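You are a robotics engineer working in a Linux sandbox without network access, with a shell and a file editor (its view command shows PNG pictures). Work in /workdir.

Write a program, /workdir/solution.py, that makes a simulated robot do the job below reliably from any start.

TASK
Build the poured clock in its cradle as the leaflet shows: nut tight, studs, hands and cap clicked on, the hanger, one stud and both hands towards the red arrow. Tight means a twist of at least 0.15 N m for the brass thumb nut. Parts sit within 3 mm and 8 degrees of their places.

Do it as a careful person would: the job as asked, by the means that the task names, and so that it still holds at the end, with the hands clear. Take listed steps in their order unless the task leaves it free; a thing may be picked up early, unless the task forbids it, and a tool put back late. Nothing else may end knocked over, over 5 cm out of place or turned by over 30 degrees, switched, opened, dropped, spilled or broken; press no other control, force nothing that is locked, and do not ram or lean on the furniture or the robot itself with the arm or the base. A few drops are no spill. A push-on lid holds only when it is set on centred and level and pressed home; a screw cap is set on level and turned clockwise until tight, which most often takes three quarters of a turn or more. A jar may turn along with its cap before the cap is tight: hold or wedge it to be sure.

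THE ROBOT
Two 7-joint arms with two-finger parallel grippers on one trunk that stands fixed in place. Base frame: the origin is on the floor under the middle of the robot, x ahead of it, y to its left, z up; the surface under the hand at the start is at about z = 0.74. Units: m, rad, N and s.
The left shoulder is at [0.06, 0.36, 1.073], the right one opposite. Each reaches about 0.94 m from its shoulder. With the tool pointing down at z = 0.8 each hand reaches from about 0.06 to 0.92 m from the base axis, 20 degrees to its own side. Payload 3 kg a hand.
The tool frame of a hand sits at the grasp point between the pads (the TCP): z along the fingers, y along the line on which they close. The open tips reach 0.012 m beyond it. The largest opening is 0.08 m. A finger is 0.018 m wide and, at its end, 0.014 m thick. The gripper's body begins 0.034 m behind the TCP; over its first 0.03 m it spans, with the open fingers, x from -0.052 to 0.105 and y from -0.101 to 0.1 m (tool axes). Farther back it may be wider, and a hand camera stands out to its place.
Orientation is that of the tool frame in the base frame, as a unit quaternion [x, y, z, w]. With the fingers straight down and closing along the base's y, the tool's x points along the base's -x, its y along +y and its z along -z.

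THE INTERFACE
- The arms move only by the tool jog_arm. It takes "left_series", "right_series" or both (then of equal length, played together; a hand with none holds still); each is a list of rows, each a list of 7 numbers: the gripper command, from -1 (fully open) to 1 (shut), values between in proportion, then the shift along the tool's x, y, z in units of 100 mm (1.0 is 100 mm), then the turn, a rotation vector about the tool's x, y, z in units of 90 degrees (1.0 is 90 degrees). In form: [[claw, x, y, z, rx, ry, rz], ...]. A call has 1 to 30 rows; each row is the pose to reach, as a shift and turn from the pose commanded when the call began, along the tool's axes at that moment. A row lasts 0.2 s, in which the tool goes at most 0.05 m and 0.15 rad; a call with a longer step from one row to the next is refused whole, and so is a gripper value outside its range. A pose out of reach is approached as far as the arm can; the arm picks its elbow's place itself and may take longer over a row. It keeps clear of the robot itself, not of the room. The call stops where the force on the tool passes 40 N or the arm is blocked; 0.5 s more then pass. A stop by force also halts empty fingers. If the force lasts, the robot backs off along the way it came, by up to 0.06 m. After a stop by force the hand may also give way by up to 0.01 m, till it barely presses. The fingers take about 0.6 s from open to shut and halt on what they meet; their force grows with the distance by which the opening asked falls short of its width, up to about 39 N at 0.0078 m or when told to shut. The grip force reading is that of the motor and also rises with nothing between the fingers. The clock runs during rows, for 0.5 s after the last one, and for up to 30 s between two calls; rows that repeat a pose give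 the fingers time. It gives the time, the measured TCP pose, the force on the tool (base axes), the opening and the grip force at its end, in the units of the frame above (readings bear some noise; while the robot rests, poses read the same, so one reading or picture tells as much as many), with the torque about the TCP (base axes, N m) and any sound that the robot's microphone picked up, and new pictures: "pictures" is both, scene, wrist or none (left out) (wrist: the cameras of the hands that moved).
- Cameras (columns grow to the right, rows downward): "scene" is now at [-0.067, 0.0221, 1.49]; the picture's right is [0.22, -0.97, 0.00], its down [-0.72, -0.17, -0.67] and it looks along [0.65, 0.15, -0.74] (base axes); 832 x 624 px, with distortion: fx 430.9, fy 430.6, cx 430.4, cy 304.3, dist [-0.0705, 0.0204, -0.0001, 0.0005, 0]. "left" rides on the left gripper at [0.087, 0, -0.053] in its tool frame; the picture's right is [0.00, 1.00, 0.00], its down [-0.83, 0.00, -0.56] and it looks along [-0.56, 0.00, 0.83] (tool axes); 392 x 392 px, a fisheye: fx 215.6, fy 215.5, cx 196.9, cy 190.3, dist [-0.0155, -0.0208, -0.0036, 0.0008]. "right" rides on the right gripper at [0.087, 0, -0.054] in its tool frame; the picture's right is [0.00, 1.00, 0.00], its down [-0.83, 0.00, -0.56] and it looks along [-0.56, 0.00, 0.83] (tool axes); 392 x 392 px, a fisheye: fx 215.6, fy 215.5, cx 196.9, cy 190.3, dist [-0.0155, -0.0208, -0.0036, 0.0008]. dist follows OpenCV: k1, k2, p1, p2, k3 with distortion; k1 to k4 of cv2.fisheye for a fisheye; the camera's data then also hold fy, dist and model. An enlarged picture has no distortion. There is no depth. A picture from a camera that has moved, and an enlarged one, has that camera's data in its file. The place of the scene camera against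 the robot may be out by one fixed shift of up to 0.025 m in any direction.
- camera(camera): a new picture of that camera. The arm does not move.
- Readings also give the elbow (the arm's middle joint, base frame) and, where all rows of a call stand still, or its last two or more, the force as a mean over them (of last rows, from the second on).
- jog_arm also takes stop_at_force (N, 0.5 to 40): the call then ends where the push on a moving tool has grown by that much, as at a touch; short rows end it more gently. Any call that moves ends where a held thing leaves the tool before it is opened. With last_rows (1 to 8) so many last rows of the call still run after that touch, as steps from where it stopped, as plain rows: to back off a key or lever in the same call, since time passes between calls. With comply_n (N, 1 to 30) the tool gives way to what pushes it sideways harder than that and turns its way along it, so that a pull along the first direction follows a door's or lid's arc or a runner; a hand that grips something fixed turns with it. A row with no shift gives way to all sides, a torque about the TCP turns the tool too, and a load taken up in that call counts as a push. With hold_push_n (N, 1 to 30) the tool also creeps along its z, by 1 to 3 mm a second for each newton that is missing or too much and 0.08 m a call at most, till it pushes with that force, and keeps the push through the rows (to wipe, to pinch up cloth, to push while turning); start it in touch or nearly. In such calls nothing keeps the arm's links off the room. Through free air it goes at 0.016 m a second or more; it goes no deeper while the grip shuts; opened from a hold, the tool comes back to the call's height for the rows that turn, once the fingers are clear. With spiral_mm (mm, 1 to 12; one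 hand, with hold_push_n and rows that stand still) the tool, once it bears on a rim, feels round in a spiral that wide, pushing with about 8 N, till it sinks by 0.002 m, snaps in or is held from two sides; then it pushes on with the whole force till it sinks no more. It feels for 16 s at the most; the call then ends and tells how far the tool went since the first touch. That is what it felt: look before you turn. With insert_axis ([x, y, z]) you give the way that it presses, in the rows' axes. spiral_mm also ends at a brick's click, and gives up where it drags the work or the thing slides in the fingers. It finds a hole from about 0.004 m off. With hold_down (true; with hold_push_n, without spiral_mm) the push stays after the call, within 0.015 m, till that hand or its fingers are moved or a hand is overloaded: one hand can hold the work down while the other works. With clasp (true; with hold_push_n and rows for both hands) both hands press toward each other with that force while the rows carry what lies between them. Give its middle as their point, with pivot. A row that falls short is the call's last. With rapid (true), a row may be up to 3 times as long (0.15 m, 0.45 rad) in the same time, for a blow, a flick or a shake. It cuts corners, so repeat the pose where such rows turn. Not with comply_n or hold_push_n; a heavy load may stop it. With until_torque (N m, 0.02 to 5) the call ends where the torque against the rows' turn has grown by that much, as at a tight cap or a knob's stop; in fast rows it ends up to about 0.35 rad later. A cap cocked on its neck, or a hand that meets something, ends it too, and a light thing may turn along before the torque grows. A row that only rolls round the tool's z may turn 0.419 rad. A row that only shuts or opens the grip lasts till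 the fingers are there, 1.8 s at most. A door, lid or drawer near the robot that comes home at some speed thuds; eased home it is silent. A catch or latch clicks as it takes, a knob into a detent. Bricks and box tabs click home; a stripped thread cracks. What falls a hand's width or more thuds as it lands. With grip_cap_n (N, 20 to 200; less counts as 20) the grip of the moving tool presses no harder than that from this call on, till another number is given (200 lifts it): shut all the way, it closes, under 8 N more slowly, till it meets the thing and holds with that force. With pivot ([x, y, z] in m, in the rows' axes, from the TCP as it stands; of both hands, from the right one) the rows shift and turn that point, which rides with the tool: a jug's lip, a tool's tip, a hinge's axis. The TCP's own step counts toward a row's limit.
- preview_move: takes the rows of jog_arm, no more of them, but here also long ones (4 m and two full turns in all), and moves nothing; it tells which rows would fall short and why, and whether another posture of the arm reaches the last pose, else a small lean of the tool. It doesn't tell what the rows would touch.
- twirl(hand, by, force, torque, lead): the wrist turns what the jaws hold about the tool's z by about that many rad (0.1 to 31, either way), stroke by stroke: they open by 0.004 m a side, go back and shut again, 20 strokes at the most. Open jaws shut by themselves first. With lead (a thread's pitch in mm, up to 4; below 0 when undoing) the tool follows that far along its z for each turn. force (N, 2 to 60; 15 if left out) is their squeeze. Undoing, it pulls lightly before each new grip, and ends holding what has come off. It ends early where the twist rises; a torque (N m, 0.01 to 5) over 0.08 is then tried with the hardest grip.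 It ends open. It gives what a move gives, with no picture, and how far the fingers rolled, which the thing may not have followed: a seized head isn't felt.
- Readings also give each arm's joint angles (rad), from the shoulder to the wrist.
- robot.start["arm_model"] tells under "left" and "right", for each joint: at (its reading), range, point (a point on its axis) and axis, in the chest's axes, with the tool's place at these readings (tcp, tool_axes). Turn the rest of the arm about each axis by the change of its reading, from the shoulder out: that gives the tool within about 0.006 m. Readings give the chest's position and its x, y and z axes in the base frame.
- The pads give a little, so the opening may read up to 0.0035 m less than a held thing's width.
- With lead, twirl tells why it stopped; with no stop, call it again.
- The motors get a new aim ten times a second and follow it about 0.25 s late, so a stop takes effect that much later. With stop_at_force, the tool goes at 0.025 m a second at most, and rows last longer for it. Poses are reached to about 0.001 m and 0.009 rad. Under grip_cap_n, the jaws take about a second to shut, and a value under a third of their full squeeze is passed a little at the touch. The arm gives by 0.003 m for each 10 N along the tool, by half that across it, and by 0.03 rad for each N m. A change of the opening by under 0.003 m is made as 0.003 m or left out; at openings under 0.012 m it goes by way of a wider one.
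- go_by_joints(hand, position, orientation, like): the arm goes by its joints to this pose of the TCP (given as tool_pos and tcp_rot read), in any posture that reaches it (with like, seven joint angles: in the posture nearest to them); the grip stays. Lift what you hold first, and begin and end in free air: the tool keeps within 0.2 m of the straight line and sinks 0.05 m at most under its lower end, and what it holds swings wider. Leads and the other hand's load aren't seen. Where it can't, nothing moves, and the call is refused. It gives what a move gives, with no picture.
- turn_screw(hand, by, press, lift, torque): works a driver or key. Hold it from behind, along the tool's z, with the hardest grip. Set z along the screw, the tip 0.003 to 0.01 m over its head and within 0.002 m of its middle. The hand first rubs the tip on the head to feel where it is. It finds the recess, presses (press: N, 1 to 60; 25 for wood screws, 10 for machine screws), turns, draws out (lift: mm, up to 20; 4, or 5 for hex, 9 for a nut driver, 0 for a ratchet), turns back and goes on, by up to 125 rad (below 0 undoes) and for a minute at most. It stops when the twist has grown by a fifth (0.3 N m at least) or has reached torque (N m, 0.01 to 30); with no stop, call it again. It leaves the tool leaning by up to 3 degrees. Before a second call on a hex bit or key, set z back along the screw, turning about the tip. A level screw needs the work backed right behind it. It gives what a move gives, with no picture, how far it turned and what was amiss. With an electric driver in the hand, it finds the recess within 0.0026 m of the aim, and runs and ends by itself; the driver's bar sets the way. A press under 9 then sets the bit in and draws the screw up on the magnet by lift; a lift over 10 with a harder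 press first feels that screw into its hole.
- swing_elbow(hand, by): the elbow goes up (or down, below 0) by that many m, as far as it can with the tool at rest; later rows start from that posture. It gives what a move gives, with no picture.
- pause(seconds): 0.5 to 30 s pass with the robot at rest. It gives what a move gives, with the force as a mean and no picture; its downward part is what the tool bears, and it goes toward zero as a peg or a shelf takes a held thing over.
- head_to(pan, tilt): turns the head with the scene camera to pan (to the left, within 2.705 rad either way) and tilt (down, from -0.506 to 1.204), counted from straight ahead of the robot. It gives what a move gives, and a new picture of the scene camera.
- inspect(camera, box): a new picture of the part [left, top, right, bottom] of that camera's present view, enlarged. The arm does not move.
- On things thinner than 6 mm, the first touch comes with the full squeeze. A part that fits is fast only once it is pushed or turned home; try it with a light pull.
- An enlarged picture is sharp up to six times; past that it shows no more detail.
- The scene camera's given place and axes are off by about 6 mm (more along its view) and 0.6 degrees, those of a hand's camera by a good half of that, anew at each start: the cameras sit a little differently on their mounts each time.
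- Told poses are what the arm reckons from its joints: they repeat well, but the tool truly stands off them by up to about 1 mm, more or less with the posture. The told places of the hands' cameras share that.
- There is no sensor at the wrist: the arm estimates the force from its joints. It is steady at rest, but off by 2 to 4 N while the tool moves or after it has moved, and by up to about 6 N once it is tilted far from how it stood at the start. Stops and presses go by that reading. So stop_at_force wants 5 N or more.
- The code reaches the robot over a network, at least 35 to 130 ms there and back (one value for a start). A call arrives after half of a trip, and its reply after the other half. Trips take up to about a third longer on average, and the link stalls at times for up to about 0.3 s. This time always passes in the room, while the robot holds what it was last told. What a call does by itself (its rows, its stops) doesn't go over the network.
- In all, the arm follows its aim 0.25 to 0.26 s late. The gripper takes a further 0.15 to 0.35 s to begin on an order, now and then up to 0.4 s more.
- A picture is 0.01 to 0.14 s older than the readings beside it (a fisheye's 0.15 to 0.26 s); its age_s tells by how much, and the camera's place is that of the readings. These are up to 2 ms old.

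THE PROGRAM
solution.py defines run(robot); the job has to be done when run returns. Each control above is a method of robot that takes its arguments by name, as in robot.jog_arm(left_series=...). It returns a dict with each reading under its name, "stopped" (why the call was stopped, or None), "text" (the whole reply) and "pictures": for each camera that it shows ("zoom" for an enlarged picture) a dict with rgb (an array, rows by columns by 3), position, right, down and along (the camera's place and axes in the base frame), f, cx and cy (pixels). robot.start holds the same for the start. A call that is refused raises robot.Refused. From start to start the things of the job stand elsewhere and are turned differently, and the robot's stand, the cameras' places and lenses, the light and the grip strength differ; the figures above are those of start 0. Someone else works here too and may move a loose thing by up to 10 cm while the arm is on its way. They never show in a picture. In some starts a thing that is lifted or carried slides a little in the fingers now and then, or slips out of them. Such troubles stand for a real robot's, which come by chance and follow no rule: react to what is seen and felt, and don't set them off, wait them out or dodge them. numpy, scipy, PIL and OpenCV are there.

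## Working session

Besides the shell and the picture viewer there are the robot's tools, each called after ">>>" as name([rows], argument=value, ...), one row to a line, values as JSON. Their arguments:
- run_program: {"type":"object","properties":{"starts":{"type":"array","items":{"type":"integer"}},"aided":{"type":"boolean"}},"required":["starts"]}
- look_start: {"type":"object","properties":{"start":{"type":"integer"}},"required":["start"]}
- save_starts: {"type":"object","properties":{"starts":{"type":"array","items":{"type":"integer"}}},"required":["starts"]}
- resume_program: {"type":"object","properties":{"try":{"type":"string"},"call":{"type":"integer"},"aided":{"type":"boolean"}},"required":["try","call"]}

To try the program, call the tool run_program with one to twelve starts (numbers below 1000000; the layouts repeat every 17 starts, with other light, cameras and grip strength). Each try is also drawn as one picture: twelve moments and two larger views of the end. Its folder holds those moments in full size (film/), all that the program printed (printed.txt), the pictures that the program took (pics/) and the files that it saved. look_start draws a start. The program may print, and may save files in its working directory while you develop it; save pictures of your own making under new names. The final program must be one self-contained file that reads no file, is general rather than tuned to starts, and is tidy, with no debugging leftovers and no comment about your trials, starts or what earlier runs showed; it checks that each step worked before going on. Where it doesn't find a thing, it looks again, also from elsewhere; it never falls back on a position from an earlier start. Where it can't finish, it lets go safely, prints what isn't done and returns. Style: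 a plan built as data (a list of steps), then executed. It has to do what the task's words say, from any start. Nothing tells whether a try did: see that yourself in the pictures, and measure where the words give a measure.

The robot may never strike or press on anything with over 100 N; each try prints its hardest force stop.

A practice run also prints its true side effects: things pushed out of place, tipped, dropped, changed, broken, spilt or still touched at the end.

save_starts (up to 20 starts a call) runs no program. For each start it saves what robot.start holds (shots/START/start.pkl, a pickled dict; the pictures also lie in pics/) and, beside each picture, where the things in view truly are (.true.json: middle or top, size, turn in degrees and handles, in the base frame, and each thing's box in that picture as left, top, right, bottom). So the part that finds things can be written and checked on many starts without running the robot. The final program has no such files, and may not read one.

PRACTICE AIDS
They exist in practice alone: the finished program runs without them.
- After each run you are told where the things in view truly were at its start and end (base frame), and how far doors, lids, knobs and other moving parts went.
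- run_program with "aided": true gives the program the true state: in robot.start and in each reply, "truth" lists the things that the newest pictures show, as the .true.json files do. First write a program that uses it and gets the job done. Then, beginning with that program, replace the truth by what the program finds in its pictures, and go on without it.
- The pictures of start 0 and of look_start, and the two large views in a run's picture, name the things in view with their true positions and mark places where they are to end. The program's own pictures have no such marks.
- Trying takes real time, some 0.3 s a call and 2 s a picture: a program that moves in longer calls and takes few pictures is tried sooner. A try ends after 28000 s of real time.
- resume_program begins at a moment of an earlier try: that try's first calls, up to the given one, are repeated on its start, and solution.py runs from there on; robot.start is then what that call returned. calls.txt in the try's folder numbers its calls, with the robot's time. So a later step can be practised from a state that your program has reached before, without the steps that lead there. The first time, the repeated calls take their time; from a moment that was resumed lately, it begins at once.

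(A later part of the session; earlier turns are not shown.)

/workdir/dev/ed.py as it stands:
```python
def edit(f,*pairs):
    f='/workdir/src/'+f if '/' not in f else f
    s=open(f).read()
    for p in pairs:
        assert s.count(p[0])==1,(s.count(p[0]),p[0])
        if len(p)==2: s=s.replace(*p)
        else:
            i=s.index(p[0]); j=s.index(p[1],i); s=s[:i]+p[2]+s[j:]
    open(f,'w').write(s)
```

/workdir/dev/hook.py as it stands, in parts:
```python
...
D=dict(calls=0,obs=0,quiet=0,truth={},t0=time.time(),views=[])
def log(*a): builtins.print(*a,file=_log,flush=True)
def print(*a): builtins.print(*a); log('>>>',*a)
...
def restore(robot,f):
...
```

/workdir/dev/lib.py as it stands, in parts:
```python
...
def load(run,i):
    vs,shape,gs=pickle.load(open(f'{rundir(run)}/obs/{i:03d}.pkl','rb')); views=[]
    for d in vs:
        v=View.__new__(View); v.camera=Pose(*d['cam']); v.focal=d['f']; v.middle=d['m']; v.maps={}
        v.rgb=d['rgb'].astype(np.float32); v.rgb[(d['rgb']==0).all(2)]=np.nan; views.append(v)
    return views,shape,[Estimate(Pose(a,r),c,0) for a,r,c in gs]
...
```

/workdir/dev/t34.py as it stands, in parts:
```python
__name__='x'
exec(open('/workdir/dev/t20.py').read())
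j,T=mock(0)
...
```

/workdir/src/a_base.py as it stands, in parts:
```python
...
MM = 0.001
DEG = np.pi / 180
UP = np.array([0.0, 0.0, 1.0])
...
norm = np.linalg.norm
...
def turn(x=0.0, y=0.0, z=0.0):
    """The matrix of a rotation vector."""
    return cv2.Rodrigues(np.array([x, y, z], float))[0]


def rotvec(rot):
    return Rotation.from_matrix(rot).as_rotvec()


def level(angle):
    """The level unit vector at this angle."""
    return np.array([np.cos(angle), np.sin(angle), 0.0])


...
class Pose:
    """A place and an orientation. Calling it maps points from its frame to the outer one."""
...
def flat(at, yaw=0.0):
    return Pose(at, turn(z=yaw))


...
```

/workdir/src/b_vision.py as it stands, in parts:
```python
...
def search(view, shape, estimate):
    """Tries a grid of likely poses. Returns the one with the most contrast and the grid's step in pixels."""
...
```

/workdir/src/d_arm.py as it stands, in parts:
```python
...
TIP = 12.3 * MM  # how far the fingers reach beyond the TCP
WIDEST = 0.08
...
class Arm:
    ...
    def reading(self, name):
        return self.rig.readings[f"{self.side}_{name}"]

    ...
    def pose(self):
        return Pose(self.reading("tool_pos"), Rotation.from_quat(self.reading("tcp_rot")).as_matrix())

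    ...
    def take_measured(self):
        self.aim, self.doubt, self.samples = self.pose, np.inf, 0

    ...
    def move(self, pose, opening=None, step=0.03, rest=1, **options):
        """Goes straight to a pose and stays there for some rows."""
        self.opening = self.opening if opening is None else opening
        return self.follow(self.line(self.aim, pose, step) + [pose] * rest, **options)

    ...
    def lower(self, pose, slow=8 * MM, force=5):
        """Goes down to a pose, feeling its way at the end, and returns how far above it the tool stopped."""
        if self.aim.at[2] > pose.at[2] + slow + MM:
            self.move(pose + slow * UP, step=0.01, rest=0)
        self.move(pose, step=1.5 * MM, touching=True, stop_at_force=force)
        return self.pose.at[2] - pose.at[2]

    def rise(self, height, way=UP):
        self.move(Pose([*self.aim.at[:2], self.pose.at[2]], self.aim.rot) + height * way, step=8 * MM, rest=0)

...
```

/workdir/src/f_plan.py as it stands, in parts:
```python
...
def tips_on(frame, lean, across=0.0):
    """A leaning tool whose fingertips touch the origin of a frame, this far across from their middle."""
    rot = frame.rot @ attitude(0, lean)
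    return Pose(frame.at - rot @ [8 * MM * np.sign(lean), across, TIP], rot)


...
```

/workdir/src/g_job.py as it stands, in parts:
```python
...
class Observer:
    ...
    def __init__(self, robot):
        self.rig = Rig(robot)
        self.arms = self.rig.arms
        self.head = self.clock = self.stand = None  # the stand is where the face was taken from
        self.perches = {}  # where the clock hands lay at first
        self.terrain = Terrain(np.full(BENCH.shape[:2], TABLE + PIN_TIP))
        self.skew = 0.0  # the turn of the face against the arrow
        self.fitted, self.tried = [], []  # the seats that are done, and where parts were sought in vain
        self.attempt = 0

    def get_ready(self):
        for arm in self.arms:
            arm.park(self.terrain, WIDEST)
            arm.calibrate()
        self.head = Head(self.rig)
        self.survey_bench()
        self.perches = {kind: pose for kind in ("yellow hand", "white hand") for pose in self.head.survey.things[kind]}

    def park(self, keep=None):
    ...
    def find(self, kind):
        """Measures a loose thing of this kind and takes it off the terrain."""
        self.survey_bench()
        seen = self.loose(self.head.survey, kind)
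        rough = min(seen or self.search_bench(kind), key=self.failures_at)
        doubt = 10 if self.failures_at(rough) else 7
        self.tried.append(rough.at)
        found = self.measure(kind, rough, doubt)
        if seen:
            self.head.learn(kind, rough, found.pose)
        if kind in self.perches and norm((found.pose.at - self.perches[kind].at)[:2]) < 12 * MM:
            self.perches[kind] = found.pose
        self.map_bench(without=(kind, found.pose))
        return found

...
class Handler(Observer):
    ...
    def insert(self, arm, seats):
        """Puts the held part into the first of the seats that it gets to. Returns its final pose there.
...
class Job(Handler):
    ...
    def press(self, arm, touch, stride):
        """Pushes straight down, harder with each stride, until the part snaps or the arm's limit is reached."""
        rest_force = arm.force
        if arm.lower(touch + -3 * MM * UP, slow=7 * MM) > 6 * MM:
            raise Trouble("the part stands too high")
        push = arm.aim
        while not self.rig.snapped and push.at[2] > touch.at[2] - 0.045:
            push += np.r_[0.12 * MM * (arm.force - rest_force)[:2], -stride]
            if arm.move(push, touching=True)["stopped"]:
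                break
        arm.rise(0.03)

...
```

```bash
cd /workdir; for s in 212 221; do echo "##### $s"; sed -n '/=== step 4 /,$p' runs/056_start$s/log.txt | grep -n "press\|>>>\|glance\|lower<insert" | sed 's/stopped in row [0-9]* ([a-z]* hand): the force on the tool /STOP /; s/  */ /g; s/\[ /[/g' | cut -c1-135 | head -32; done
```

```text
##### 212
30:195 536s lower<insert l [822.7 76.3 806.9] hd -14 ln -10 rl -0 F[-1. 1. 3.] w11.5 
35: obs52 spot<glance s0.83 [822.1 76.3 792.7] yaw -14.1 tilt 0.0 d[0.5 -0.2 0.1] || stud[822, 76, 795]y90t0 face[753, 93, 789]y-14t0
37:202 547s lower<press l [775.7 87.1 816.2] hd -104 ln -0 rl 3 F[-1. 1. 0.] w79.6 
38:203 549s lower<press l [776.6 87.9 811.7] hd -104 ln 0 rl 3 F[-0. 2. 4.] w79.6 
39:204 550s press<click_on l [777.1 87.5 810.9] hd -104 ln 0 rl 4 F[-2. 2. 7.] w79.6 
40:205 551s press<click_on l [777.2 87.6 810.5] hd -104 ln -0 rl 4 F[-4. 2. 11.] w79.4 
41:206 552s press<click_on l [777.3 87.6 810.3] hd -104 ln -0 rl 4 F[-3. 2. 14.] w79.4 
42:207 553s press<click_on l [777.2 87.7 810.2] hd -104 ln 0 rl 4 F[-5. 3. 18.] w79.4 
43:208 554s press<click_on l [777.1 87.7 810. ] hd -104 ln -0 rl 5 F[-9. 4. 23.] w79.4 
44:209 555s press<click_on l [777. 87.7 809.8] hd -104 ln 0 rl 5 F[-8. 4. 25.] w79.4 
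45:210 556s press<click_on l [776.8 88. 809.6] hd -104 ln -0 rl 5 F[-6. 2. 28.] w79.2 
46:211 557s press<click_on l [776.7 88. 809.5] hd -104 ln -0 rl 5 F[-5. 3. 32.] w79.0 
47:212 558s press<click_on l [776.7 88. 809.4] hd -104 ln -0 rl 6 F[-7. 4. 35.] w79.2 
48:213 559s press<click_on l [778.2 88.6 809.7] hd -104 ln 0 rl 6 F[-1. 2. 4.] w79.6 STOP passed i 
49:214 560s rise<press l [777.6 88.3 838.7] hd -104 ln -0 rl 6 F[-0. 0. 0.] w79.6 
51: obs53 spot<glance s0.86 [822. 76.3 792.6] yaw -14.1 tilt 0.0 d[0.3 -0.1 0. ] || stud[822, 76, 795]y93t0 face[753, 93, 789]y-14t0
53:218 564s lower<press l [776.1 87.2 815.6] hd -104 ln 0 rl 3 F[-0. 1. 0.] w79.6 
54:219 566s lower<press l [776.3 87.8 811.6] hd -104 ln 0 rl 3 F[-0. -0. 4.] w79.7 
55:220 567s press<click_on l [777.2 87.5 810.6] hd -104 ln 0 rl 4 F[-4. 3. 12.] w79.4 
56:221 568s press<click_on l [777.1 87.6 810.2] hd -104 ln 0 rl 4 F[-8. 3. 21.] w79.4 
57:222 569s press<click_on l [776.9 87.4 809.5] hd -104 ln 0 rl 5 F[-12. 6. 30.] w79.4 
58:223 570s press<click_on l [778. 87.2 810. ] hd -104 ln 0 rl 6 F[-2. 2. 4.] w79.6 STOP passed i 
59:224 572s rise<press l [778. 87.3 838. ] hd -104 ln 0 rl 5 F[0. 0. -0.] w79.6 
61: obs54 spot<glance s0.85 [822.6 76. 792.8] yaw -14.1 tilt 0.0 d[0.9 -0.4 0.2] || stud[822, 76, 795]y93t0 nut[753, 93, 796]y-21t0
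63:228 575s lower<press l [776.4 88.4 816.2] hd -104 ln -0 rl 3 F[0. 1. 1.] w79.6 
64:229 577s lower<press l [776.9 87.7 811.4] hd -104 ln 0 rl 4 F[-1. 1. 5.] w79.4 
65:230 578s press<click_on l [777.6 87.3 810. ] hd -104 ln 0 rl 4 F[-6. 3. 19.] w79.4 
66:231 579s press<click_on l [777.4 87.3 809.5] hd -104 ln -0 rl 5 F[-14. 5. 35.] w79.4 
67:232 580s press<click_on l [778.5 87.5 810.1] hd -104 ln 0 rl 6 F[-3. 1. 8.] w79.4 STOP passed i 
68:233 581s rise<press l [778. 87.4 838.2] hd -104 ln 0 rl 5 F[-0. 1. 0.] w79.6 
70: obs55 spot<glance s0.85 [822.5 75.9 792.8] yaw -14.1 tilt 0.0 d[0.9 -0.5 0.3] || stud[823, 76, 795]y92t0 nut[753, 93, 796]y-21t0
71:>>> first stud clicked in: the stud does not click
##### 221
9:>>> first stud clicked in: the stud is not where it was seen
39:197 544s lower<insert l [784.6 142. 809. ] hd -10 ln -15 rl 0 F[-1. -2. 4.] w11.4 
44: obs52 spot<glance s0.82 [783.2 141.7 793.3] yaw -9.7 tilt 0.0 d[0.8 -1.3 0.8] || stud[783, 142, 795]y-60t0 nut[712, 154, 796]y-128t
46:204 555s lower<press l [736.3 150. 816. ] hd -99 ln 0 rl 3 F[1. -1. -1.] w79.5 
47:205 556s lower<press l [736.6 149.9 812.4] hd -99 ln 0 rl 3 F[0. -1. 0.] w79.5 STOP changed 
48:206 557s press<click_on l [736.9 149.7 811.9] hd -99 ln 0 rl 3 F[-1. -0. 4.] w79.4 
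49:207 558s press<click_on l [736.9 149.6 811.2] hd -99 ln 0 rl 4 F[-0. 0. 8.] w79.5 
50:208 559s press<click_on l [737.2 149.5 810.9] hd -99 ln 0 rl 4 F[-2. 1. 10.] w79.4 
51:209 560s press<click_on l [737. 149.5 810.7] hd -99 ln 0 rl 4 F[-3. 2. 15.] w79.4 
52:210 561s press<click_on l [737.2 149.5 810.3] hd -99 ln 0 rl 4 F[-4. 1. 19.] w79.4 
53:211 562s press<click_on l [737.1 149.5 810.1] hd -99 ln 0 rl 5 F[-4. 1. 22.] w79.4 
54:212 563s press<click_on l [737. 149.5 809.8] hd -99 ln 0 rl 5 F[-7. 3. 27.] w79.4 
55:213 564s press<click_on l [736.6 149.4 809.7] hd -99 ln 0 rl 5 F[-6. 3. 30.] w79.4 
56:214 565s press<click_on l [736.5 149.5 809.6] hd -99 ln 0 rl 6 F[-4. 1. 32.] w79.2 
57:215 566s press<click_on l [736.5 149.5 809.5] hd -99 ln 0 rl 6 F[-4. 1. 36.] w79.0 
58:216 567s press<click_on l [737.7 149.9 810.3] hd -99 ln 0 rl 6 F[-1. 1. 5.] w79.5 STOP passed i 
59:217 568s rise<press l [737.3 150. 838.9] hd -99 ln 0 rl 6 F[1. -1. -3.] w79.5 
61: obs53 spot<glance s0.81 [783.1 141.8 793.2] yaw -9.7 tilt 0.0 d[0.7 -1.2 0.7] || stud[783, 142, 795]y-58t0 nut[712, 154, 796]y-128t
63:221 572s lower<press l [736.3 149.9 815.1] hd -99 ln -0 rl 3 F[0. -1. 0.] w79.5 
64:222 574s lower<press l [737. 149.8 812.4] hd -99 ln -0 rl 3 F[1. -1. 1.] w79.5 STOP changed 
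65:223 575s press<click_on l [738. 149.6 810.9] hd -99 ln -0 rl 4 F[-2. -1. 8.] w79.4 
66:224 576s press<click_on l [737.9 149.5 810.5] hd -99 ln -0 rl 5 F[-4. 2. 18.] w79.2 
67:225 577s press<click_on l [737.5 149.5 810.4] hd -99 ln -0 rl 5 F[-9. 2. 28.] w79.2 
68:226 578s press<click_on l [738.8 149.2 810.4] hd -99 ln -0 rl 6 F[-1. -1. 4.] w79.5 STOP passed i 
69:227 580s rise<press l [739. 149.5 838.8] hd -99 ln -0 rl 5 F[1. -1. -3.] w79.5 
71: obs54 spot<glance s0.81 [783.4 141.5 793.4] yaw -9.7 tilt 0.1 d[1. -1.5 0.9] || stud[783, 142, 795]y-56t0 nut[713, 154, 796]y-128t0
73:231 584s lower<press l [736.6 149.6 815.8] hd -100 ln 0 rl 3 F[0. -2. 0.] w79.5 
74:232 585s lower<press l [737.2 149.5 812.4] hd -100 ln 0 rl 3 F[0. -2. 1.] w79.5 STOP changed 
75:233 586s press<click_on l [738.5 149.1 810.9] hd -100 ln 0 rl 4 F[-4. 1. 15.] w79.2 
76:234 587s press<click_on l [738. 149.2 809.8] hd -100 ln 0 rl 5 F[-12. 2. 32.] w79.2 
77:235 588s press<click_on l [739.4 149.2 810.5] hd -100 ln -0 rl 6 F[-1. -1. 4.] w79.4 STOP passed i 
78:236 589s rise<press l [738.8 149.6 838.8] hd -100 ln 0 rl 5 F[-0. -1. -2.] w79.5 
```

```bash
cd /workdir; cat > dev/t35.py <<'E'
import glob,re,collections,sys
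res=collections.defaultdict(lambda:collections.defaultdict(list))
for f in sorted(glob.glob('runs/04[2-9]*/log.txt')+glob.glob('runs/05*/log.txt')+glob.glob('runs/06*/log.txt')):
    s=f.split('/')[1]; step=None; prev=0; n=0
    for l in open(f):
        m=re.match(r'=== step (\d+)',l)
        if m: step=int(m[1]); n=0; prev=0; continue
        if 'press' in l and 'F[' in l:
            fz=float(re.search(r'F\[(.*?)\]',l)[1].split()[2]); side=l.split()[3]
            if 'passed' in l: n+=1
            if 'snap' in l and step>=4: res[s][step].append(f"{prev:.0f}{'!'*n}{side if step<8 else ''}")
            prev=fz
seen={}
for s,v in res.items():
    k=int(s.split('start')[1])
    if len(v)>=len(seen.get(k,('',{}))[1]): seen[k]=(s,v)
for k,(s,v) in sorted(seen.items(),key=lambda kv:max([float(re.match(r'-?\d+',x[0])[0]) for st,x in kv[1][1].items() if st<8] or [0])):
    if len(v)>3: print(k,' '.join(','.join(v.get(i,['-'])) for i in range(4,8)),'|',' '.join(','.join(v.get(i,['-'])) for i in range(8,11)))
E
python3 dev/t35.py; cat dev/x_press.py | head -30
```

```text
2 15r 14l 11l 18r | 8 20 24
123 15l 17r 19r 10l | - - -
214 19r 13l 14l 11r | 11 19 19
8 21l 16l 14l 15l | 9 14 21
104 22r 7l 10l 12r | 7 10 24
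112 22r 16l 23l 19r | 14 21 12
119 21l 23l 11l 14l | 19 - 9
121 20l 18r 12l 23r | 12 12 19
129 18r 16l 14l 23r | - - -
223 21l 18r 23r 19l | 16 15 13
103 22l 24r 16r 13l | 20 16 19
105 24r 16l 10r 18r | 19 17 23
15 25r 23r 10r 22r | 20 10 12
109 17r 21l 25l 8r | 10 11 9
146 25r 10l 12l 14r | 15 14 24
215 12l 22r 25l 18r | 20 - -
217 10l 25r 15l 26l | 13 13 14
222 20l 10r 26r 19l | 8 15 18
128 9l 27r 12r 15r | - - -
145 22r 16r 27r 15r | 12 20 17
220 27l 12r 12l 22l | 15 7 10
4 26l 18r 28r 14l | 20 12 11
140 26l 28r 25r 24l | 18 13 20
16 29l 15r 15l 10l | 9 13 12
107 31r 12r 19l 14l | 23 11 16
136 31l 15l 12l 22l | 21 12 24
150 31r 31r 15r 21r | 20 8 -
111 25r 32r 22r 11r | - - -
1 33l 10r 24r 14l | 8 18 14
3 33l 20r 19l 11l | 7 9 23
216 33r 20l 13l 24r | 18 11 11
14 35r 28r 22r 21r | 10 14 15
219 35r 24r 15r 22r | 10 19 13
108 22r 15r 36!r 19l | 19 10 21
131 36l 15r 21l 16l | 8 21 16
213 36r 18l 10r 10r | 20 13 17
133 24r 37!r 14r 24r | 19 - -
102 38!l 22l 14l 12l | 17 9 12
218 37r 38!r 16r 18r | 18 19 28
def run(robot):
    D['robot']=robot
    j=restore(robot,'/workdir/runs/%s/state%d.pkl'%(XRUN,XSTEP))
    for a in j.arms: a.take_measured(); a.opening=a.reading('grip_width')
    arm=j.arms[XARM]
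    top=np.array(XTOP)*MM
    rot=(flat(top,(XYAW+CHORD)*DEG) @ Pose(rot=turn(y=-ROLL*DEG) @ turn(z=XSIDE*90*DEG))).rot @ attitude(0,0)
    contact=[0,ACROSS*MM*np.sign(rot[:,1]@level(XYAW*DEG)),TIP]
    touch=Pose(top-rot@contact,rot)
    arm.move(touch+0.03*UP,WIDEST,rest=3); arm.move(touch+0.03*UP,WIDEST,rest=2)
    f0,m0=arm.force,np.array(arm.reading('moment'))
    arm.lower(touch+-3*MM*UP,slow=7*MM)
    push=arm.aim; snaps=j.rig.snaps; out=level((XYAW+CHORD)*DEG)
    while j.rig.snaps==snaps:
        push+=np.r_[GAIN*MM*(arm.force-f0)[:2],-2.5*MM]
        r=arm.move(push,touching=True)
        f=arm.force-f0; m=np.array(arm.reading('moment'))-m0
        tip=arm.pose(contact); mo=np.cross(out,UP)@m
        print(f"F{f.round(0)} M{m.round(2)} Mo/F {mo/max(f[2],1)*1000:.0f} tip {((tip-top)*1000).round(1)} roll {np.degrees(np.arcsin(arm.pose.rot[2,1])):.1f}",r.get('heard') or '',(r['stopped'] or '')[:20])
        if r['stopped']: break
    arm.rise(0.03)
```

```bash
cd /workdir; cat > dev/t36.py <<'E'
import glob,re,sys
for f in sorted(glob.glob(f'runs/{sys.argv[1]}*/log.txt')):
    out=[]; rows=[]; step=0
    for l in open(f):
        m=re.match(r'=== step (\d+)',l)
        if m: step=int(m[1])
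        if 'press' in l and 'F[' in l and 'rise' not in l:
            fz=float(re.search(r'F\[(.*?)\]',l)[1].split()[2]); rl=int(re.search(r'rl (-?\d+)',l)[1]); ln=int(re.search(r'ln (-?\d+)',l)[1])
            rows.append((fz,rl,ln))
            if 'snap' in l or 'passed' in l:
                if len(out)<7: out.append(f"{step}:{rows[-2][0]:.0f}N r{abs(rows[0][1])}>{abs(rows[-2][1])} l{rows[-2][2]-rows[0][2]}{'' if 'snap' in l else '!'}") if step<int(sys.argv[2]) else 0
                rows=[]
    print(f.split('/')[1][9:],' | '.join(out))
E
python3 dev/t36.py 056 8; dev/lg 056_start215 9 9 | grep -v "obs.*spot\|lower<close" | cut -c1-165 | head -50
```

```text
212 4:35N r3>6 l0! | 4:30N r3>5 l0! | 4:35N r3>5 l0! | 4:37N r3>6 l0! | 4:30N r3>5 l0! | 4:28N r3>5 l0! | 4:37N r3>6 l0!
213 4:36N r3>6 l-1 | 5:18N r3>4 l0 | 6:10N r3>4 l0 | 7:10N r3>4 l0
214 4:19N r3>5 l0 | 5:13N r3>4 l0 | 6:14N r3>4 l0 | 7:11N r3>4 l0
215 4:12N r3>4 l0 | 5:22N r3>5 l0 | 6:25N r3>5 l0 | 7:18N r3>4 l0
216 4:33N r3>6 l0 | 5:20N r3>4 l0 | 6:13N r3>4 l0 | 7:24N r3>4 l0
217 4:10N r3>4 l0 | 5:25N r3>4 l-1 | 6:15N r3>4 l0 | 7:26N r3>5 l-1
218 4:37N r3>6 l-1 | 5:38N r3>5 l-1 | 6:16N r3>4 l0 | 7:18N r3>4 l0
219 4:35N r3>5 l-1 | 5:24N r3>5 l-1 | 6:15N r3>4 l0 | 7:22N r3>4 l0
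220 4:27N r3>5 l0 | 5:12N r3>4 l-1 | 6:12N r3>4 l0 | 7:22N r3>4 l0
221 4:36N r3>6 l0! | 4:28N r3>5 l0! | 4:32N r3>5 l0! | 4:37N r3>6 l0! | 4:27N r3>5 l0! | 4:31N r3>5 l0! | 4:34N r3>6 l0!
222 4:20N r3>4 l0 | 5:10N r3>4 l0 | 6:26N r3>5 l-1 | 7:19N r3>4 l0
223 4:21N r3>5 l-1 | 5:18N r3>5 l0 | 6:23N r3>4 l0 | 7:19N r3>4 l-1
=== step 9 at call 539 real 1200s: white hand clicked on, to the arrow
 survey fac:[640 102] stu:[624 172],[698 104],[632 30],[558 97] yel:[633 101] whi:[624 -247] cap:[789 -352]
 obs101 fitted<identify s0.94 [621.6 -244.5 757.4] y0.2 t0.2 d[-2.2 2.2 0.4] || white[649, -245, 759]y0t0 cap[787, -351, 753]y-98t0
 route 0.3s right cost 2.07 mid [0,0,11.7] pick [621.6 -244.5 771.1] hd 0 ln 0 rl 0 place [634.5 101.8 823.2] hd 5 ln 0 rl 0
 !! stopped in row 6 (right hand): the held thing left the tool; the commanded pose is now the measured one
>>> white hand clicked on, to the arrow: the white hand has slipped out of the fingers
 survey fac:[639 102] stu:[624 171],[632 30],[558 97],[698 104] yel:[632 100] whi:[629 -199] cap:[787 -351]
 obs105 fitted<identify s0.89 [633.6 -200.8 750.7] y0.4 t0.1 d[4.9 -1.5 -6.3] || white[661, -200, 751]y0t0 cap[787, -351, 753]y-98t0
 route 0.3s right cost 2.13 mid [4,0,9.6] pick [637.6 -200.8 762.3] hd 0 ln 0 rl 0 place [638.5 102.1 821.1] hd 5 ln 0 rl 0
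>>> white hand clicked on, to the arrow: something is in the way at the white hand
 survey fac:[639 102] stu:[624 171],[632 30],[698 104],[558 97] yel:[632 101] whi:[630 -199] cap:[787 -352]
 obs109 fitted<identify s0.87 [633.8 -199.7 750.6] y0.1 t0.7 d[4.1 0.3 -6.4] || white[661, -200, 751]y0t0 cap[787, -350, 753]y-98t0
 route 0.4s none
 route 1.2s none
 route 5.4s none
>>> white hand clicked on, to the arrow: something is in the way at the white hand
 survey fac:[639 102] stu:[624 171],[632 30],[698 104],[558 97] yel:[632 101] whi:[629 -199] cap:[787 -351]
 obs113 fitted<identify s0.86 [633.6 -199.8 753.1] y0.1 t4.4 d[4.9 0.7 -3.9] || white[661, -200, 751]y0t0 cap[787, -350, 753]y-98t0
 route 0.4s none
 route 1.2s none
 route 5.1s none
>>> white hand clicked on, to the arrow: something is in the way at the white hand
 survey fac:[640 102] stu:[624 171],[633 30],[698 104],[558 97] yel:[632 101] whi:[630 -199] cap:[788 -351]
 obs117 fitted<identify s0.90 [633.7 -200.3 750.6] y0.4 t0.0 d[4,-1.1 -6.4] || white[661, -200, 751]y0t0 cap[787, -350, 753]y-98t0
 route 0.4s none
 route 1.3s none
 route 5.4s none
>>> white hand clicked on, to the arrow: something is in the way at the white hand
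 survey fac:[639 102] stu:[624 171],[632 30],[698 104],[558 97] yel:[632 100] whi:[630 -199] cap:[787 -351]
 obs121 fitted<identify s0.87 [634,-199,750.6] y0.1 t0.6 d[4.4 0.1 -6.4] || white[661, -200, 751]y0t0 cap[787, -350, 753]y-98t0
 route 0.4s none
 route 1.2s none
 route 5.4s none
>>> white hand clicked on, to the arrow: something is in the way at the white hand
 survey fac:[639 102] stu:[624 171],[632 30],[558 97],[698 104] yel:[632 101] whi:[629 -198] cap:[786 -350]
 obs125 fitted<identify s0.87 [634.1 -199.2 752.1] y0.1 t3.9 d[5.4 0.7 -4.9] || white[661, -200, 751]y0t0 cap[787, -350, 753]y-98t0
 route 0.5s left cost 14.06 mid [-8,0,11.7] pick [631.4 -199.3 767.9] hd -180 ln 46 rl -1 place [630.7 101.4 825.2] hd -175 ln 50 rl 0
>>> white hand clicked on, to the arrow: something is in the way at the white hand
>>> Not done: white hand clicked on, to the arrow; cap clicked on
=== end at call 683 real 1464s
```

```bash
cd /workdir; dev/ob 056_start215 "[105,107,108,112,116]" 5 330 2>&1 | tail -2; dev/lg 056_start215 9 9 | grep "lower<close" | cut -c1-120 | tail -12; python3 - <<'E'
import pickle,numpy as np
s=pickle.load(open('/workdir/runs/056_start215/state9.pkl','rb'))
for k,v in s['job']['perches'].items(): print(k,(v[1]*1000).round(1),np.degrees(np.arctan2(v[2][1,0],v[2][0,0])).round())
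E
```

```text
579 1210s lower<close_on r [637.5 -200,769.5] hd 0 ln 0 rl 0 F[-1,-3,3] w25.8 
580 1211s lower<close_on r [637.4 -200.2 769.5] hd 0 ln 0 rl 0 F[0,-3,1] w25.8 TOUCH
598 1253s lower<close_on r [683,-200.3 769.4] hd -15 ln 0 rl 0 F[-2,0,4] w19.0 
599 1254s lower<close_on r [683,-200.3 769.4] hd -15 ln 0 rl 0 F[-1,0,3] w19.0 TOUCH
618 1298s lower<close_on r [683,-200.6 769.4] hd -15 ln 0 rl 0 F[-2,-2,6] w19.0 
619 1299s lower<close_on r [683.1 -201,769.4] hd -15 ln 0 rl 0 F[0,-2,1] w19.0 TOUCH
638 1340s lower<close_on r [672.8 -200.9 769.3] hd -30 ln 0 rl 0 F[-1,-4,4] w25.8 
639 1341s lower<close_on r [672.7 -200.8 769.3] hd -30 ln 0 rl 0 F[-1,-3,2] w25.8 TOUCH
658 1383s lower<close_on r [679.7 -199.3 769.9] hd -15 ln 0 rl 0 F[-2,-1,2] w20.1 
659 1384s lower<close_on r [679.5 -199.2 769.4] hd -15 ln 0 rl 0 F[-1,-1,2] w20.1 TOUCH
678 1420s lower<close_on r [659.5 -199.9 769.4] hd 0 ln 0 rl 0 F[-3,-3,7] w17.0 
679 1421s lower<close_on r [659.4 -199.9 769.4] hd 0 ln 0 rl 0 F[-1,-2,2] w17.0 TOUCH
yellow hand [ 614.8 -197.8  757. ] -1.0
white hand [ 618.8 -260.8  757. ] 0.0
```

View /tmp/m.png

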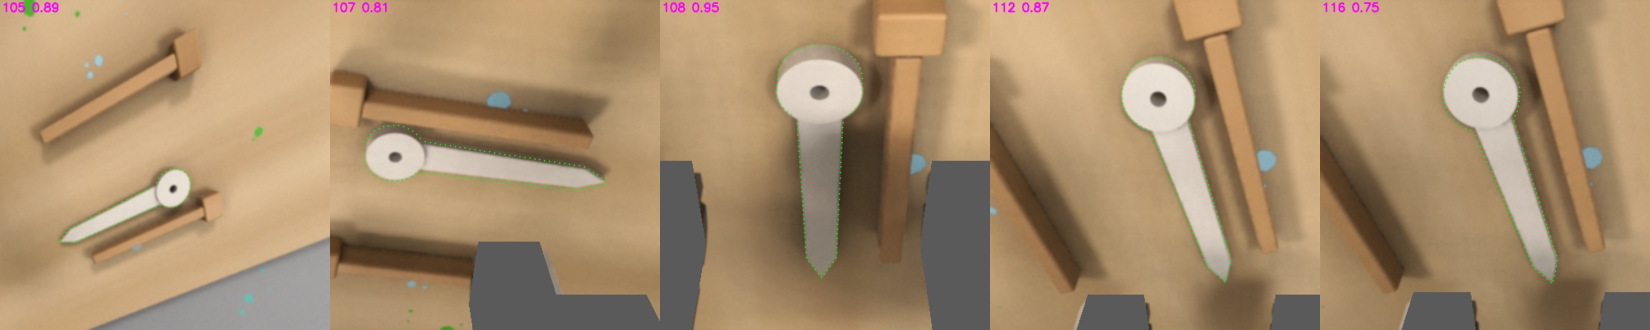

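```bash
cd /workdir; python3 - <<'E'
import sys; sys.path.insert(0,'/workdir/dev')
from ed import edit
edit('g_job.py',
('''        self.perches = {kind: pose for kind in ("yellow hand", "white hand") for pose in self.head.survey.things[kind]}
''',''),
('''        if kind in self.perches and norm((found.pose.at - self.perches[kind].at)[:2]) < 12 * MM:
''','''        if kind.endswith("hand") and norm(found.pose.at - self.perches.get(kind, found.pose).at) < 6 * MM:
'''),
('''# where the clock hands lay at first''','''# where each clock hand was first measured'''))
E
cat > dev/x_press2.py <<'E'
def run(robot):
    D['robot']=robot
    j=restore(robot,'/workdir/runs/%s/state4.pkl'%XRUN)
    for a in j.arms: a.take_measured(); a.opening=a.reading('grip_width')
    arm=j.arms[XARM]
    top=np.array(XTOP)*MM
    for roll,gain,hold in XTRIES:
        frame=flat(top,XYAW*DEG) @ Pose(rot=turn(y=-roll*DEG))
        touch=tips_on(frame @ Pose(rot=turn(z=XSIDE*90*DEG)),0,-XSIDE*47*MM)
        arm.move(touch+0.03*UP,WIDEST,rest=3); arm.move(touch+0.03*UP,WIDEST,rest=2)
        f0,m0=arm.force,np.array(arm.reading('moment')); contact=[0,-XSIDE*47*MM,TIP]
        arm.lower(touch+-3*MM*UP,slow=7*MM)
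        push=arm.aim; out=level(XYAW*DEG); builtins.print('try',roll,gain,hold)
        while not j.rig.snapped:
            push=Pose(push.at+np.r_[gain*MM*(arm.force-f0)[:2],-3.5*MM],turn(*hold*rotvec(touch.rot@arm.pose.rot.T))@push.rot)
            r=arm.move(push,touching=True)
            f=arm.force-f0; m=np.array(arm.reading('moment'))-m0
            tip=arm.pose(contact); mo=np.cross(out,UP)@m
            builtins.print(f"F{f.round(0)} M{m.round(2)} Mo/F {mo/max(f[2],1)*1000:.0f} tip {((tip-top)*1000).round(1)} roll {np.degrees(np.arcsin(arm.pose.rot[2,1])):.1f}",r.get('heard') or '',(r['stopped'] or '')[:20])
            if r['stopped']: break
        arm.rise(0.03)
        if j.rig.snapped: break
XRUN='056_start212'; XARM=0; XTOP=[822.1,76.3,802]; XYAW=-14.1; XSIDE=-1; XTRIES=[(3,0.12,0),(3,0.12,1),(3,0.3,1)]
E
EXTRA=dev/x_press2.py dev/mk 4; sed -n '/=== step 4 /,$p' runs/056_start212/log.txt | grep "^19[6-9] \|^20[0-2] " | cut -c1-110
```

```text
196 538s let_go<click_on l [822.4  76.1 805.3] hd -14 ln -10 rl 0 F[0. 0. 0.] w21.4  
197 539s rise<let_go l [822.7  76.1 834.7] hd -14 ln -10 rl 0 F[0. 2. 0.] w21.4  
198 540s travel<click_on l [822.7  75.9 869.9] hd -14 ln -10 rl 0 F[-0.  1. -0.] w21.4   J[ 0.2  1.   0.2  1. 
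199 545s travel<click_on l [775.6  87.5 841.7] hd -104 ln -0 rl 3 F[-1.  1.  0.] w79.6   J[ 0.1  1.   0.5  1.2
201 546s grip<click_on l [775.6  87.6 841.8] hd -104 ln -0 rl 3 F[-1.  1.  0.] w79.6  
202 547s lower<press l [775.7  87.1 816.2] hd -104 ln -0 rl 3 F[-1.  1.  0.] w79.6  
```

>>> resume_program(try="056_start212", call=201)

```text
start 212: the program ran to its end; ended at 575 s after 25 calls; force stops 1, the hardest at 42 N; side effects: none; picture: runs/057_start212/film.png
truly, at the start (base frame, m): clock cradle middle [0.756, 0.108, 0.763], turned -14.0 degrees; black clock movement middle [0.503, 0.332, 0.768], turned 131.0 degrees; poured clock face middle [0.745, 0.414, 0.782], turned -96.0 degrees; brass thumb nut middle [0.592, -0.137, 0.753], turned -121.0 degrees; short yellow hand middle [0.681, -0.125, 0.759], turned -89.0 degrees; long white hand middle [0.691, -0.184, 0.759], turned -89.0 degrees; clock hand board middle [0.72, -0.189, 0.749], turned -89.0 degrees; clock face board middle [0.695, 0.419, 0.759], turned -96.0 degrees
truly, at the end (base frame, m): clock cradle middle [0.756, 0.108, 0.763], turned -14.0 degrees; black clock movement middle [0.753, 0.102, 0.794], turned -14.0 degrees; poured clock face middle [0.752, 0.093, 0.789], turned -104.0 degrees; brass thumb nut middle [0.751, 0.093, 0.796], turned -111.0 degrees; brass hour stud middle [0.821, 0.076, 0.794], turned 1.0 degrees; short yellow hand middle [0.681, -0.125, 0.759], turned -89.0 degrees; long white hand middle [0.691, -0.184, 0.759], turned -89.0 degrees; clock leaflet middle [0.993, 0.1, 0.873], turned -90.0 degrees; clock hand board middle [0.72, -0.189, 0.749], turned -89.0 degrees; clock face board middle [0.695, 0.419, 0.759], turned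 -96.0 degrees
try 3 0.12 0
F[-2. -1.  6.] M[ 0.09 -0.12 -0.07] Mo/F 17 tip [ 1.5 -0.7  0. ] roll 4.0  
F[-2. -0.  9.] M[ 0.06 -0.28 -0.12] Mo/F 28 tip [ 1.7 -0.7 -0.4] roll 4.5  
F[-4.  1. 14.] M[ 0.   -0.4  -0.08] Mo/F 28 tip [ 1.8 -0.8 -0.2] roll 4.9  
F[-8.  1. 21.] M[-0.01 -0.51 -0.1 ] Mo/F 24 tip [ 1.8 -0.8 -0.3] roll 5.2  
F[-7.  2. 25.] M[-0.05 -0.56 -0.04] Mo/F 22 tip [ 1.5 -0.8 -0.2] roll 5.5  
F[-7.  2. 30.] M[-0.02 -0.55 -0.06] Mo/F 18 tip [ 1.5 -0.8 -0.1] roll 5.7  
F[-6.  3. 36.] M[ 0.01 -0.48 -0.03] Mo/F 13 tip [ 1.5 -0.8 -0.2] roll 5.7  
F[-2.  0.  6.] M[0.02 0.11 0.02] Mo/F -20 tip [ 2.9 -0.5  0.6] roll 6.1  stopped in row 2 (le
try 3 0.12 1
F[-2.  1.  8.] M[ 0.05 -0.43  0.14] Mo/F 49 tip [ 1.2 -0.3 -0.5] roll 3.7  
F[-4.  2. 14.] M[-0.01 -0.54  0.21] Mo/F 36 tip [ 1.5 -0.4 -0.6] roll 3.2  
F[-4.  1. 18.] M[-0.08 -0.66  0.18] Mo/F 36 tip [ 1.5 -0.4 -0.8] roll 3.2  
F[-9.  3. 25.] M[-0.07 -0.81  0.19] Mo/F 32 tip [ 1.5 -0.4 -0.8] roll 3.4  
F[-8.  4. 29.] M[-0.1  -0.88  0.1 ] Mo/F 30 tip [ 1.5 -0.3 -0.7] roll 3.5  
F[-9.  3. 35.] M[-0.19 -1.05  0.  ] Mo/F 30 tip [ 1.6 -0.2 -0.8] roll 3.6  
F[-7.  3. 39.] M[-0.17 -1.14  0.16] Mo/F 30 tip [ 1.5  0.1 -1.7] roll 3.3 snap
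```

```bash
cd /workdir; python3 - <<'E'
import sys; sys.path.insert(0,'/workdir/dev')
from ed import edit
edit('g_job.py',
('''        """Pushes straight down, harder with each stride, until the part snaps or the arm's limit is reached."""
''','''        """Pushes straight down, harder with each stride, until the part snaps or the arm's limit is reached.

        The wrist gives under the load. It is turned back each time, or the push would shift to the other finger.
        """
'''),
('''            push += np.r_[0.12 * MM * (arm.force - rest_force)[:2], -stride]
''','''            shift = np.r_[0.12 * MM * (arm.force - rest_force)[:2], -stride]
            push = Pose(push.at + shift, touch.rot @ arm.pose.rot.T @ push.rot)
'''))
E
for s in 213 219; do echo "## $s"; grep -B4 -A2 "was stopped" runs/056_start$s/log.txt | sed 's/  */ /g; s/\[ /[/g' | cut -c1-140; done; echo "## 222"; dev/lg 056_start222 1 1 | grep "insert\|>>>\|ident\|route" | cut -c1-150 | head -24
```

```text
## 213
332 807s grip<close_on r [736.9 -370.2 792.8] hd 45 ln -0 rl -0 F[-1. -1. -0.] w23.4 
333 808s lower<close_on r [736.6 -371.6 776.2] hd 45 ln -0 rl -0 F[-0. -0. -0.] w23.4 
334 810s lower<close_on r [736.7 -371.7 768.6] hd 45 ln 0 rl -0 F[-1. -0. -0.] w23.4 
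335 811s grip<close_on r [736.6 -371.7 768.9] hd 45 ln 0 rl 0 F[-2. -0. 1.] w11.2 stopped in row 1 (right hand): the force on the tool passe
>>> fourth stud clicked in: the right arm was stopped: stopped in row 1 (right hand): the force on the tool passed its limit at 40 N (the re
336 813s let_go<recover r [736.6 -371.8 768.9] hd 45 ln 0 rl -0 F[-2. -0. 0.] w21.4 
337 815s rise<let_go r [736.5 -371.4 798.6] hd 45 ln 0 rl 0 F[-1. 0. -0.] w21.4 
## 219
191 537s grip<close_on r [759.3 -396.3 793.6] hd 0 ln -10 rl -0 F[0. 0. -1.] w23.0 
192 538s lower<close_on r [759.5 -396.6 776.8] hd 0 ln -10 rl -0 F[0. 0. 0.] w23.0 
193 540s lower<close_on r [759.2 -396.6 768.8] hd 0 ln -10 rl -0 F[0. 0. 1.] w23.0 
194 541s grip<close_on r [759.1 -396.8 769.2] hd 0 ln -10 rl -0 F[-0. -0. 1.] w11.5 stopped in row 1 (right hand): the force on the tool pas
>>> first stud clicked in: the right arm was stopped: stopped in row 1 (right hand): the force on the tool passed its limit at 40 N (the rea
195 543s let_go<recover r [759.1 -396.8 769.2] hd 0 ln -10 rl -0 F[-1. 0. 1.] w21.3 
196 544s rise<let_go r [759.2 -396.6 799.3] hd 0 ln -10 rl -0 F[-1. -0. 0.] w21.3 
## 222
 obs4 fitted<identify s0.93 [381.9 326,740.2] y18.4 t0.7 d[-5.7 -4.4 0.2] || movement[381, 334, 764]y109t0 cradle[645, 154, 763]y26t0
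 route 0.4s right cost 0.76 mid [0,0,8.2] pick [382,325.9 756.5] hd 108 ln -1 rl 0 place [630.3 148.5 788.6] hd 26 ln 0 rl 0
39 81s insert<seat_part r [630.6 147,799.7] hd 26 ln -1 rl 0 F[-1,-1,0] w55.2 
40 83s lower<insert r [631.3 146.7 787.3] hd 26 ln -1 rl 0 F[0,-2,-1] w55.2 
 obs12 fitted<identify s0.75 [631.7 147.5 769.7] y115.8 t0.6 d[1.4 -1,-2.6] || cradle[645, 154, 763]y26t0 movement[640, 151, 794]y26t0
>>> movement into the nest, hanger to the arrow: the movement is not down in the nest with its hanger to the arrow
 obs14 fitted<identify s0.75 [630.1 147.6 770.4] y115.6 t0.7 d[0.2 0.9 -2,] || cradle[645, 154, 763]y26t0 movement[640, 151, 794]y26t0
 obs16 fitted<identify s0.80 [630.4 147.4 770.3] y115.7 t0.7 d[0.1 -1.1 -2.1] || cradle[645, 154, 763]y26t0 movement[640, 151, 794]y26t0
```

```bash
cd /workdir; dev/lg 056_start222 1 1 | sed -n '/obs12/,$p' | cut -c1-150 | head -24; dev/ob 056_start222 "[12,13,14,15,16,17]" 3 440 2>&1 | tail -1
```

```text
 obs12 fitted<identify s0.75 [631.7 147.5 769.7] y115.8 t0.6 d[1.4 -1,-2.6] || cradle[645, 154, 763]y26t0 movement[640, 151, 794]y26t0
>>> movement into the nest, hanger to the arrow: the movement is not down in the nest with its hanger to the arrow
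 survey cra:[634 147] mov:[645 151] fac:[731 457] nut:[568 -247] stu:[733 -300],[614 -252],[717 -222],[695 -52] yel:[612 -83] whi:[614 -143] cap:[842 
 obs14 fitted<identify s0.75 [630.1 147.6 770.4] y115.6 t0.7 d[0.2 0.9 -2,] || cradle[645, 154, 763]y26t0 movement[640, 151, 794]y26t0
 obs16 fitted<identify s0.80 [630.4 147.4 770.3] y115.7 t0.7 d[0.1 -1.1 -2.1] || cradle[645, 154, 763]y26t0 movement[640, 151, 794]y26t0
=== step 2 at call 62 real 94s: face over the shaft
```

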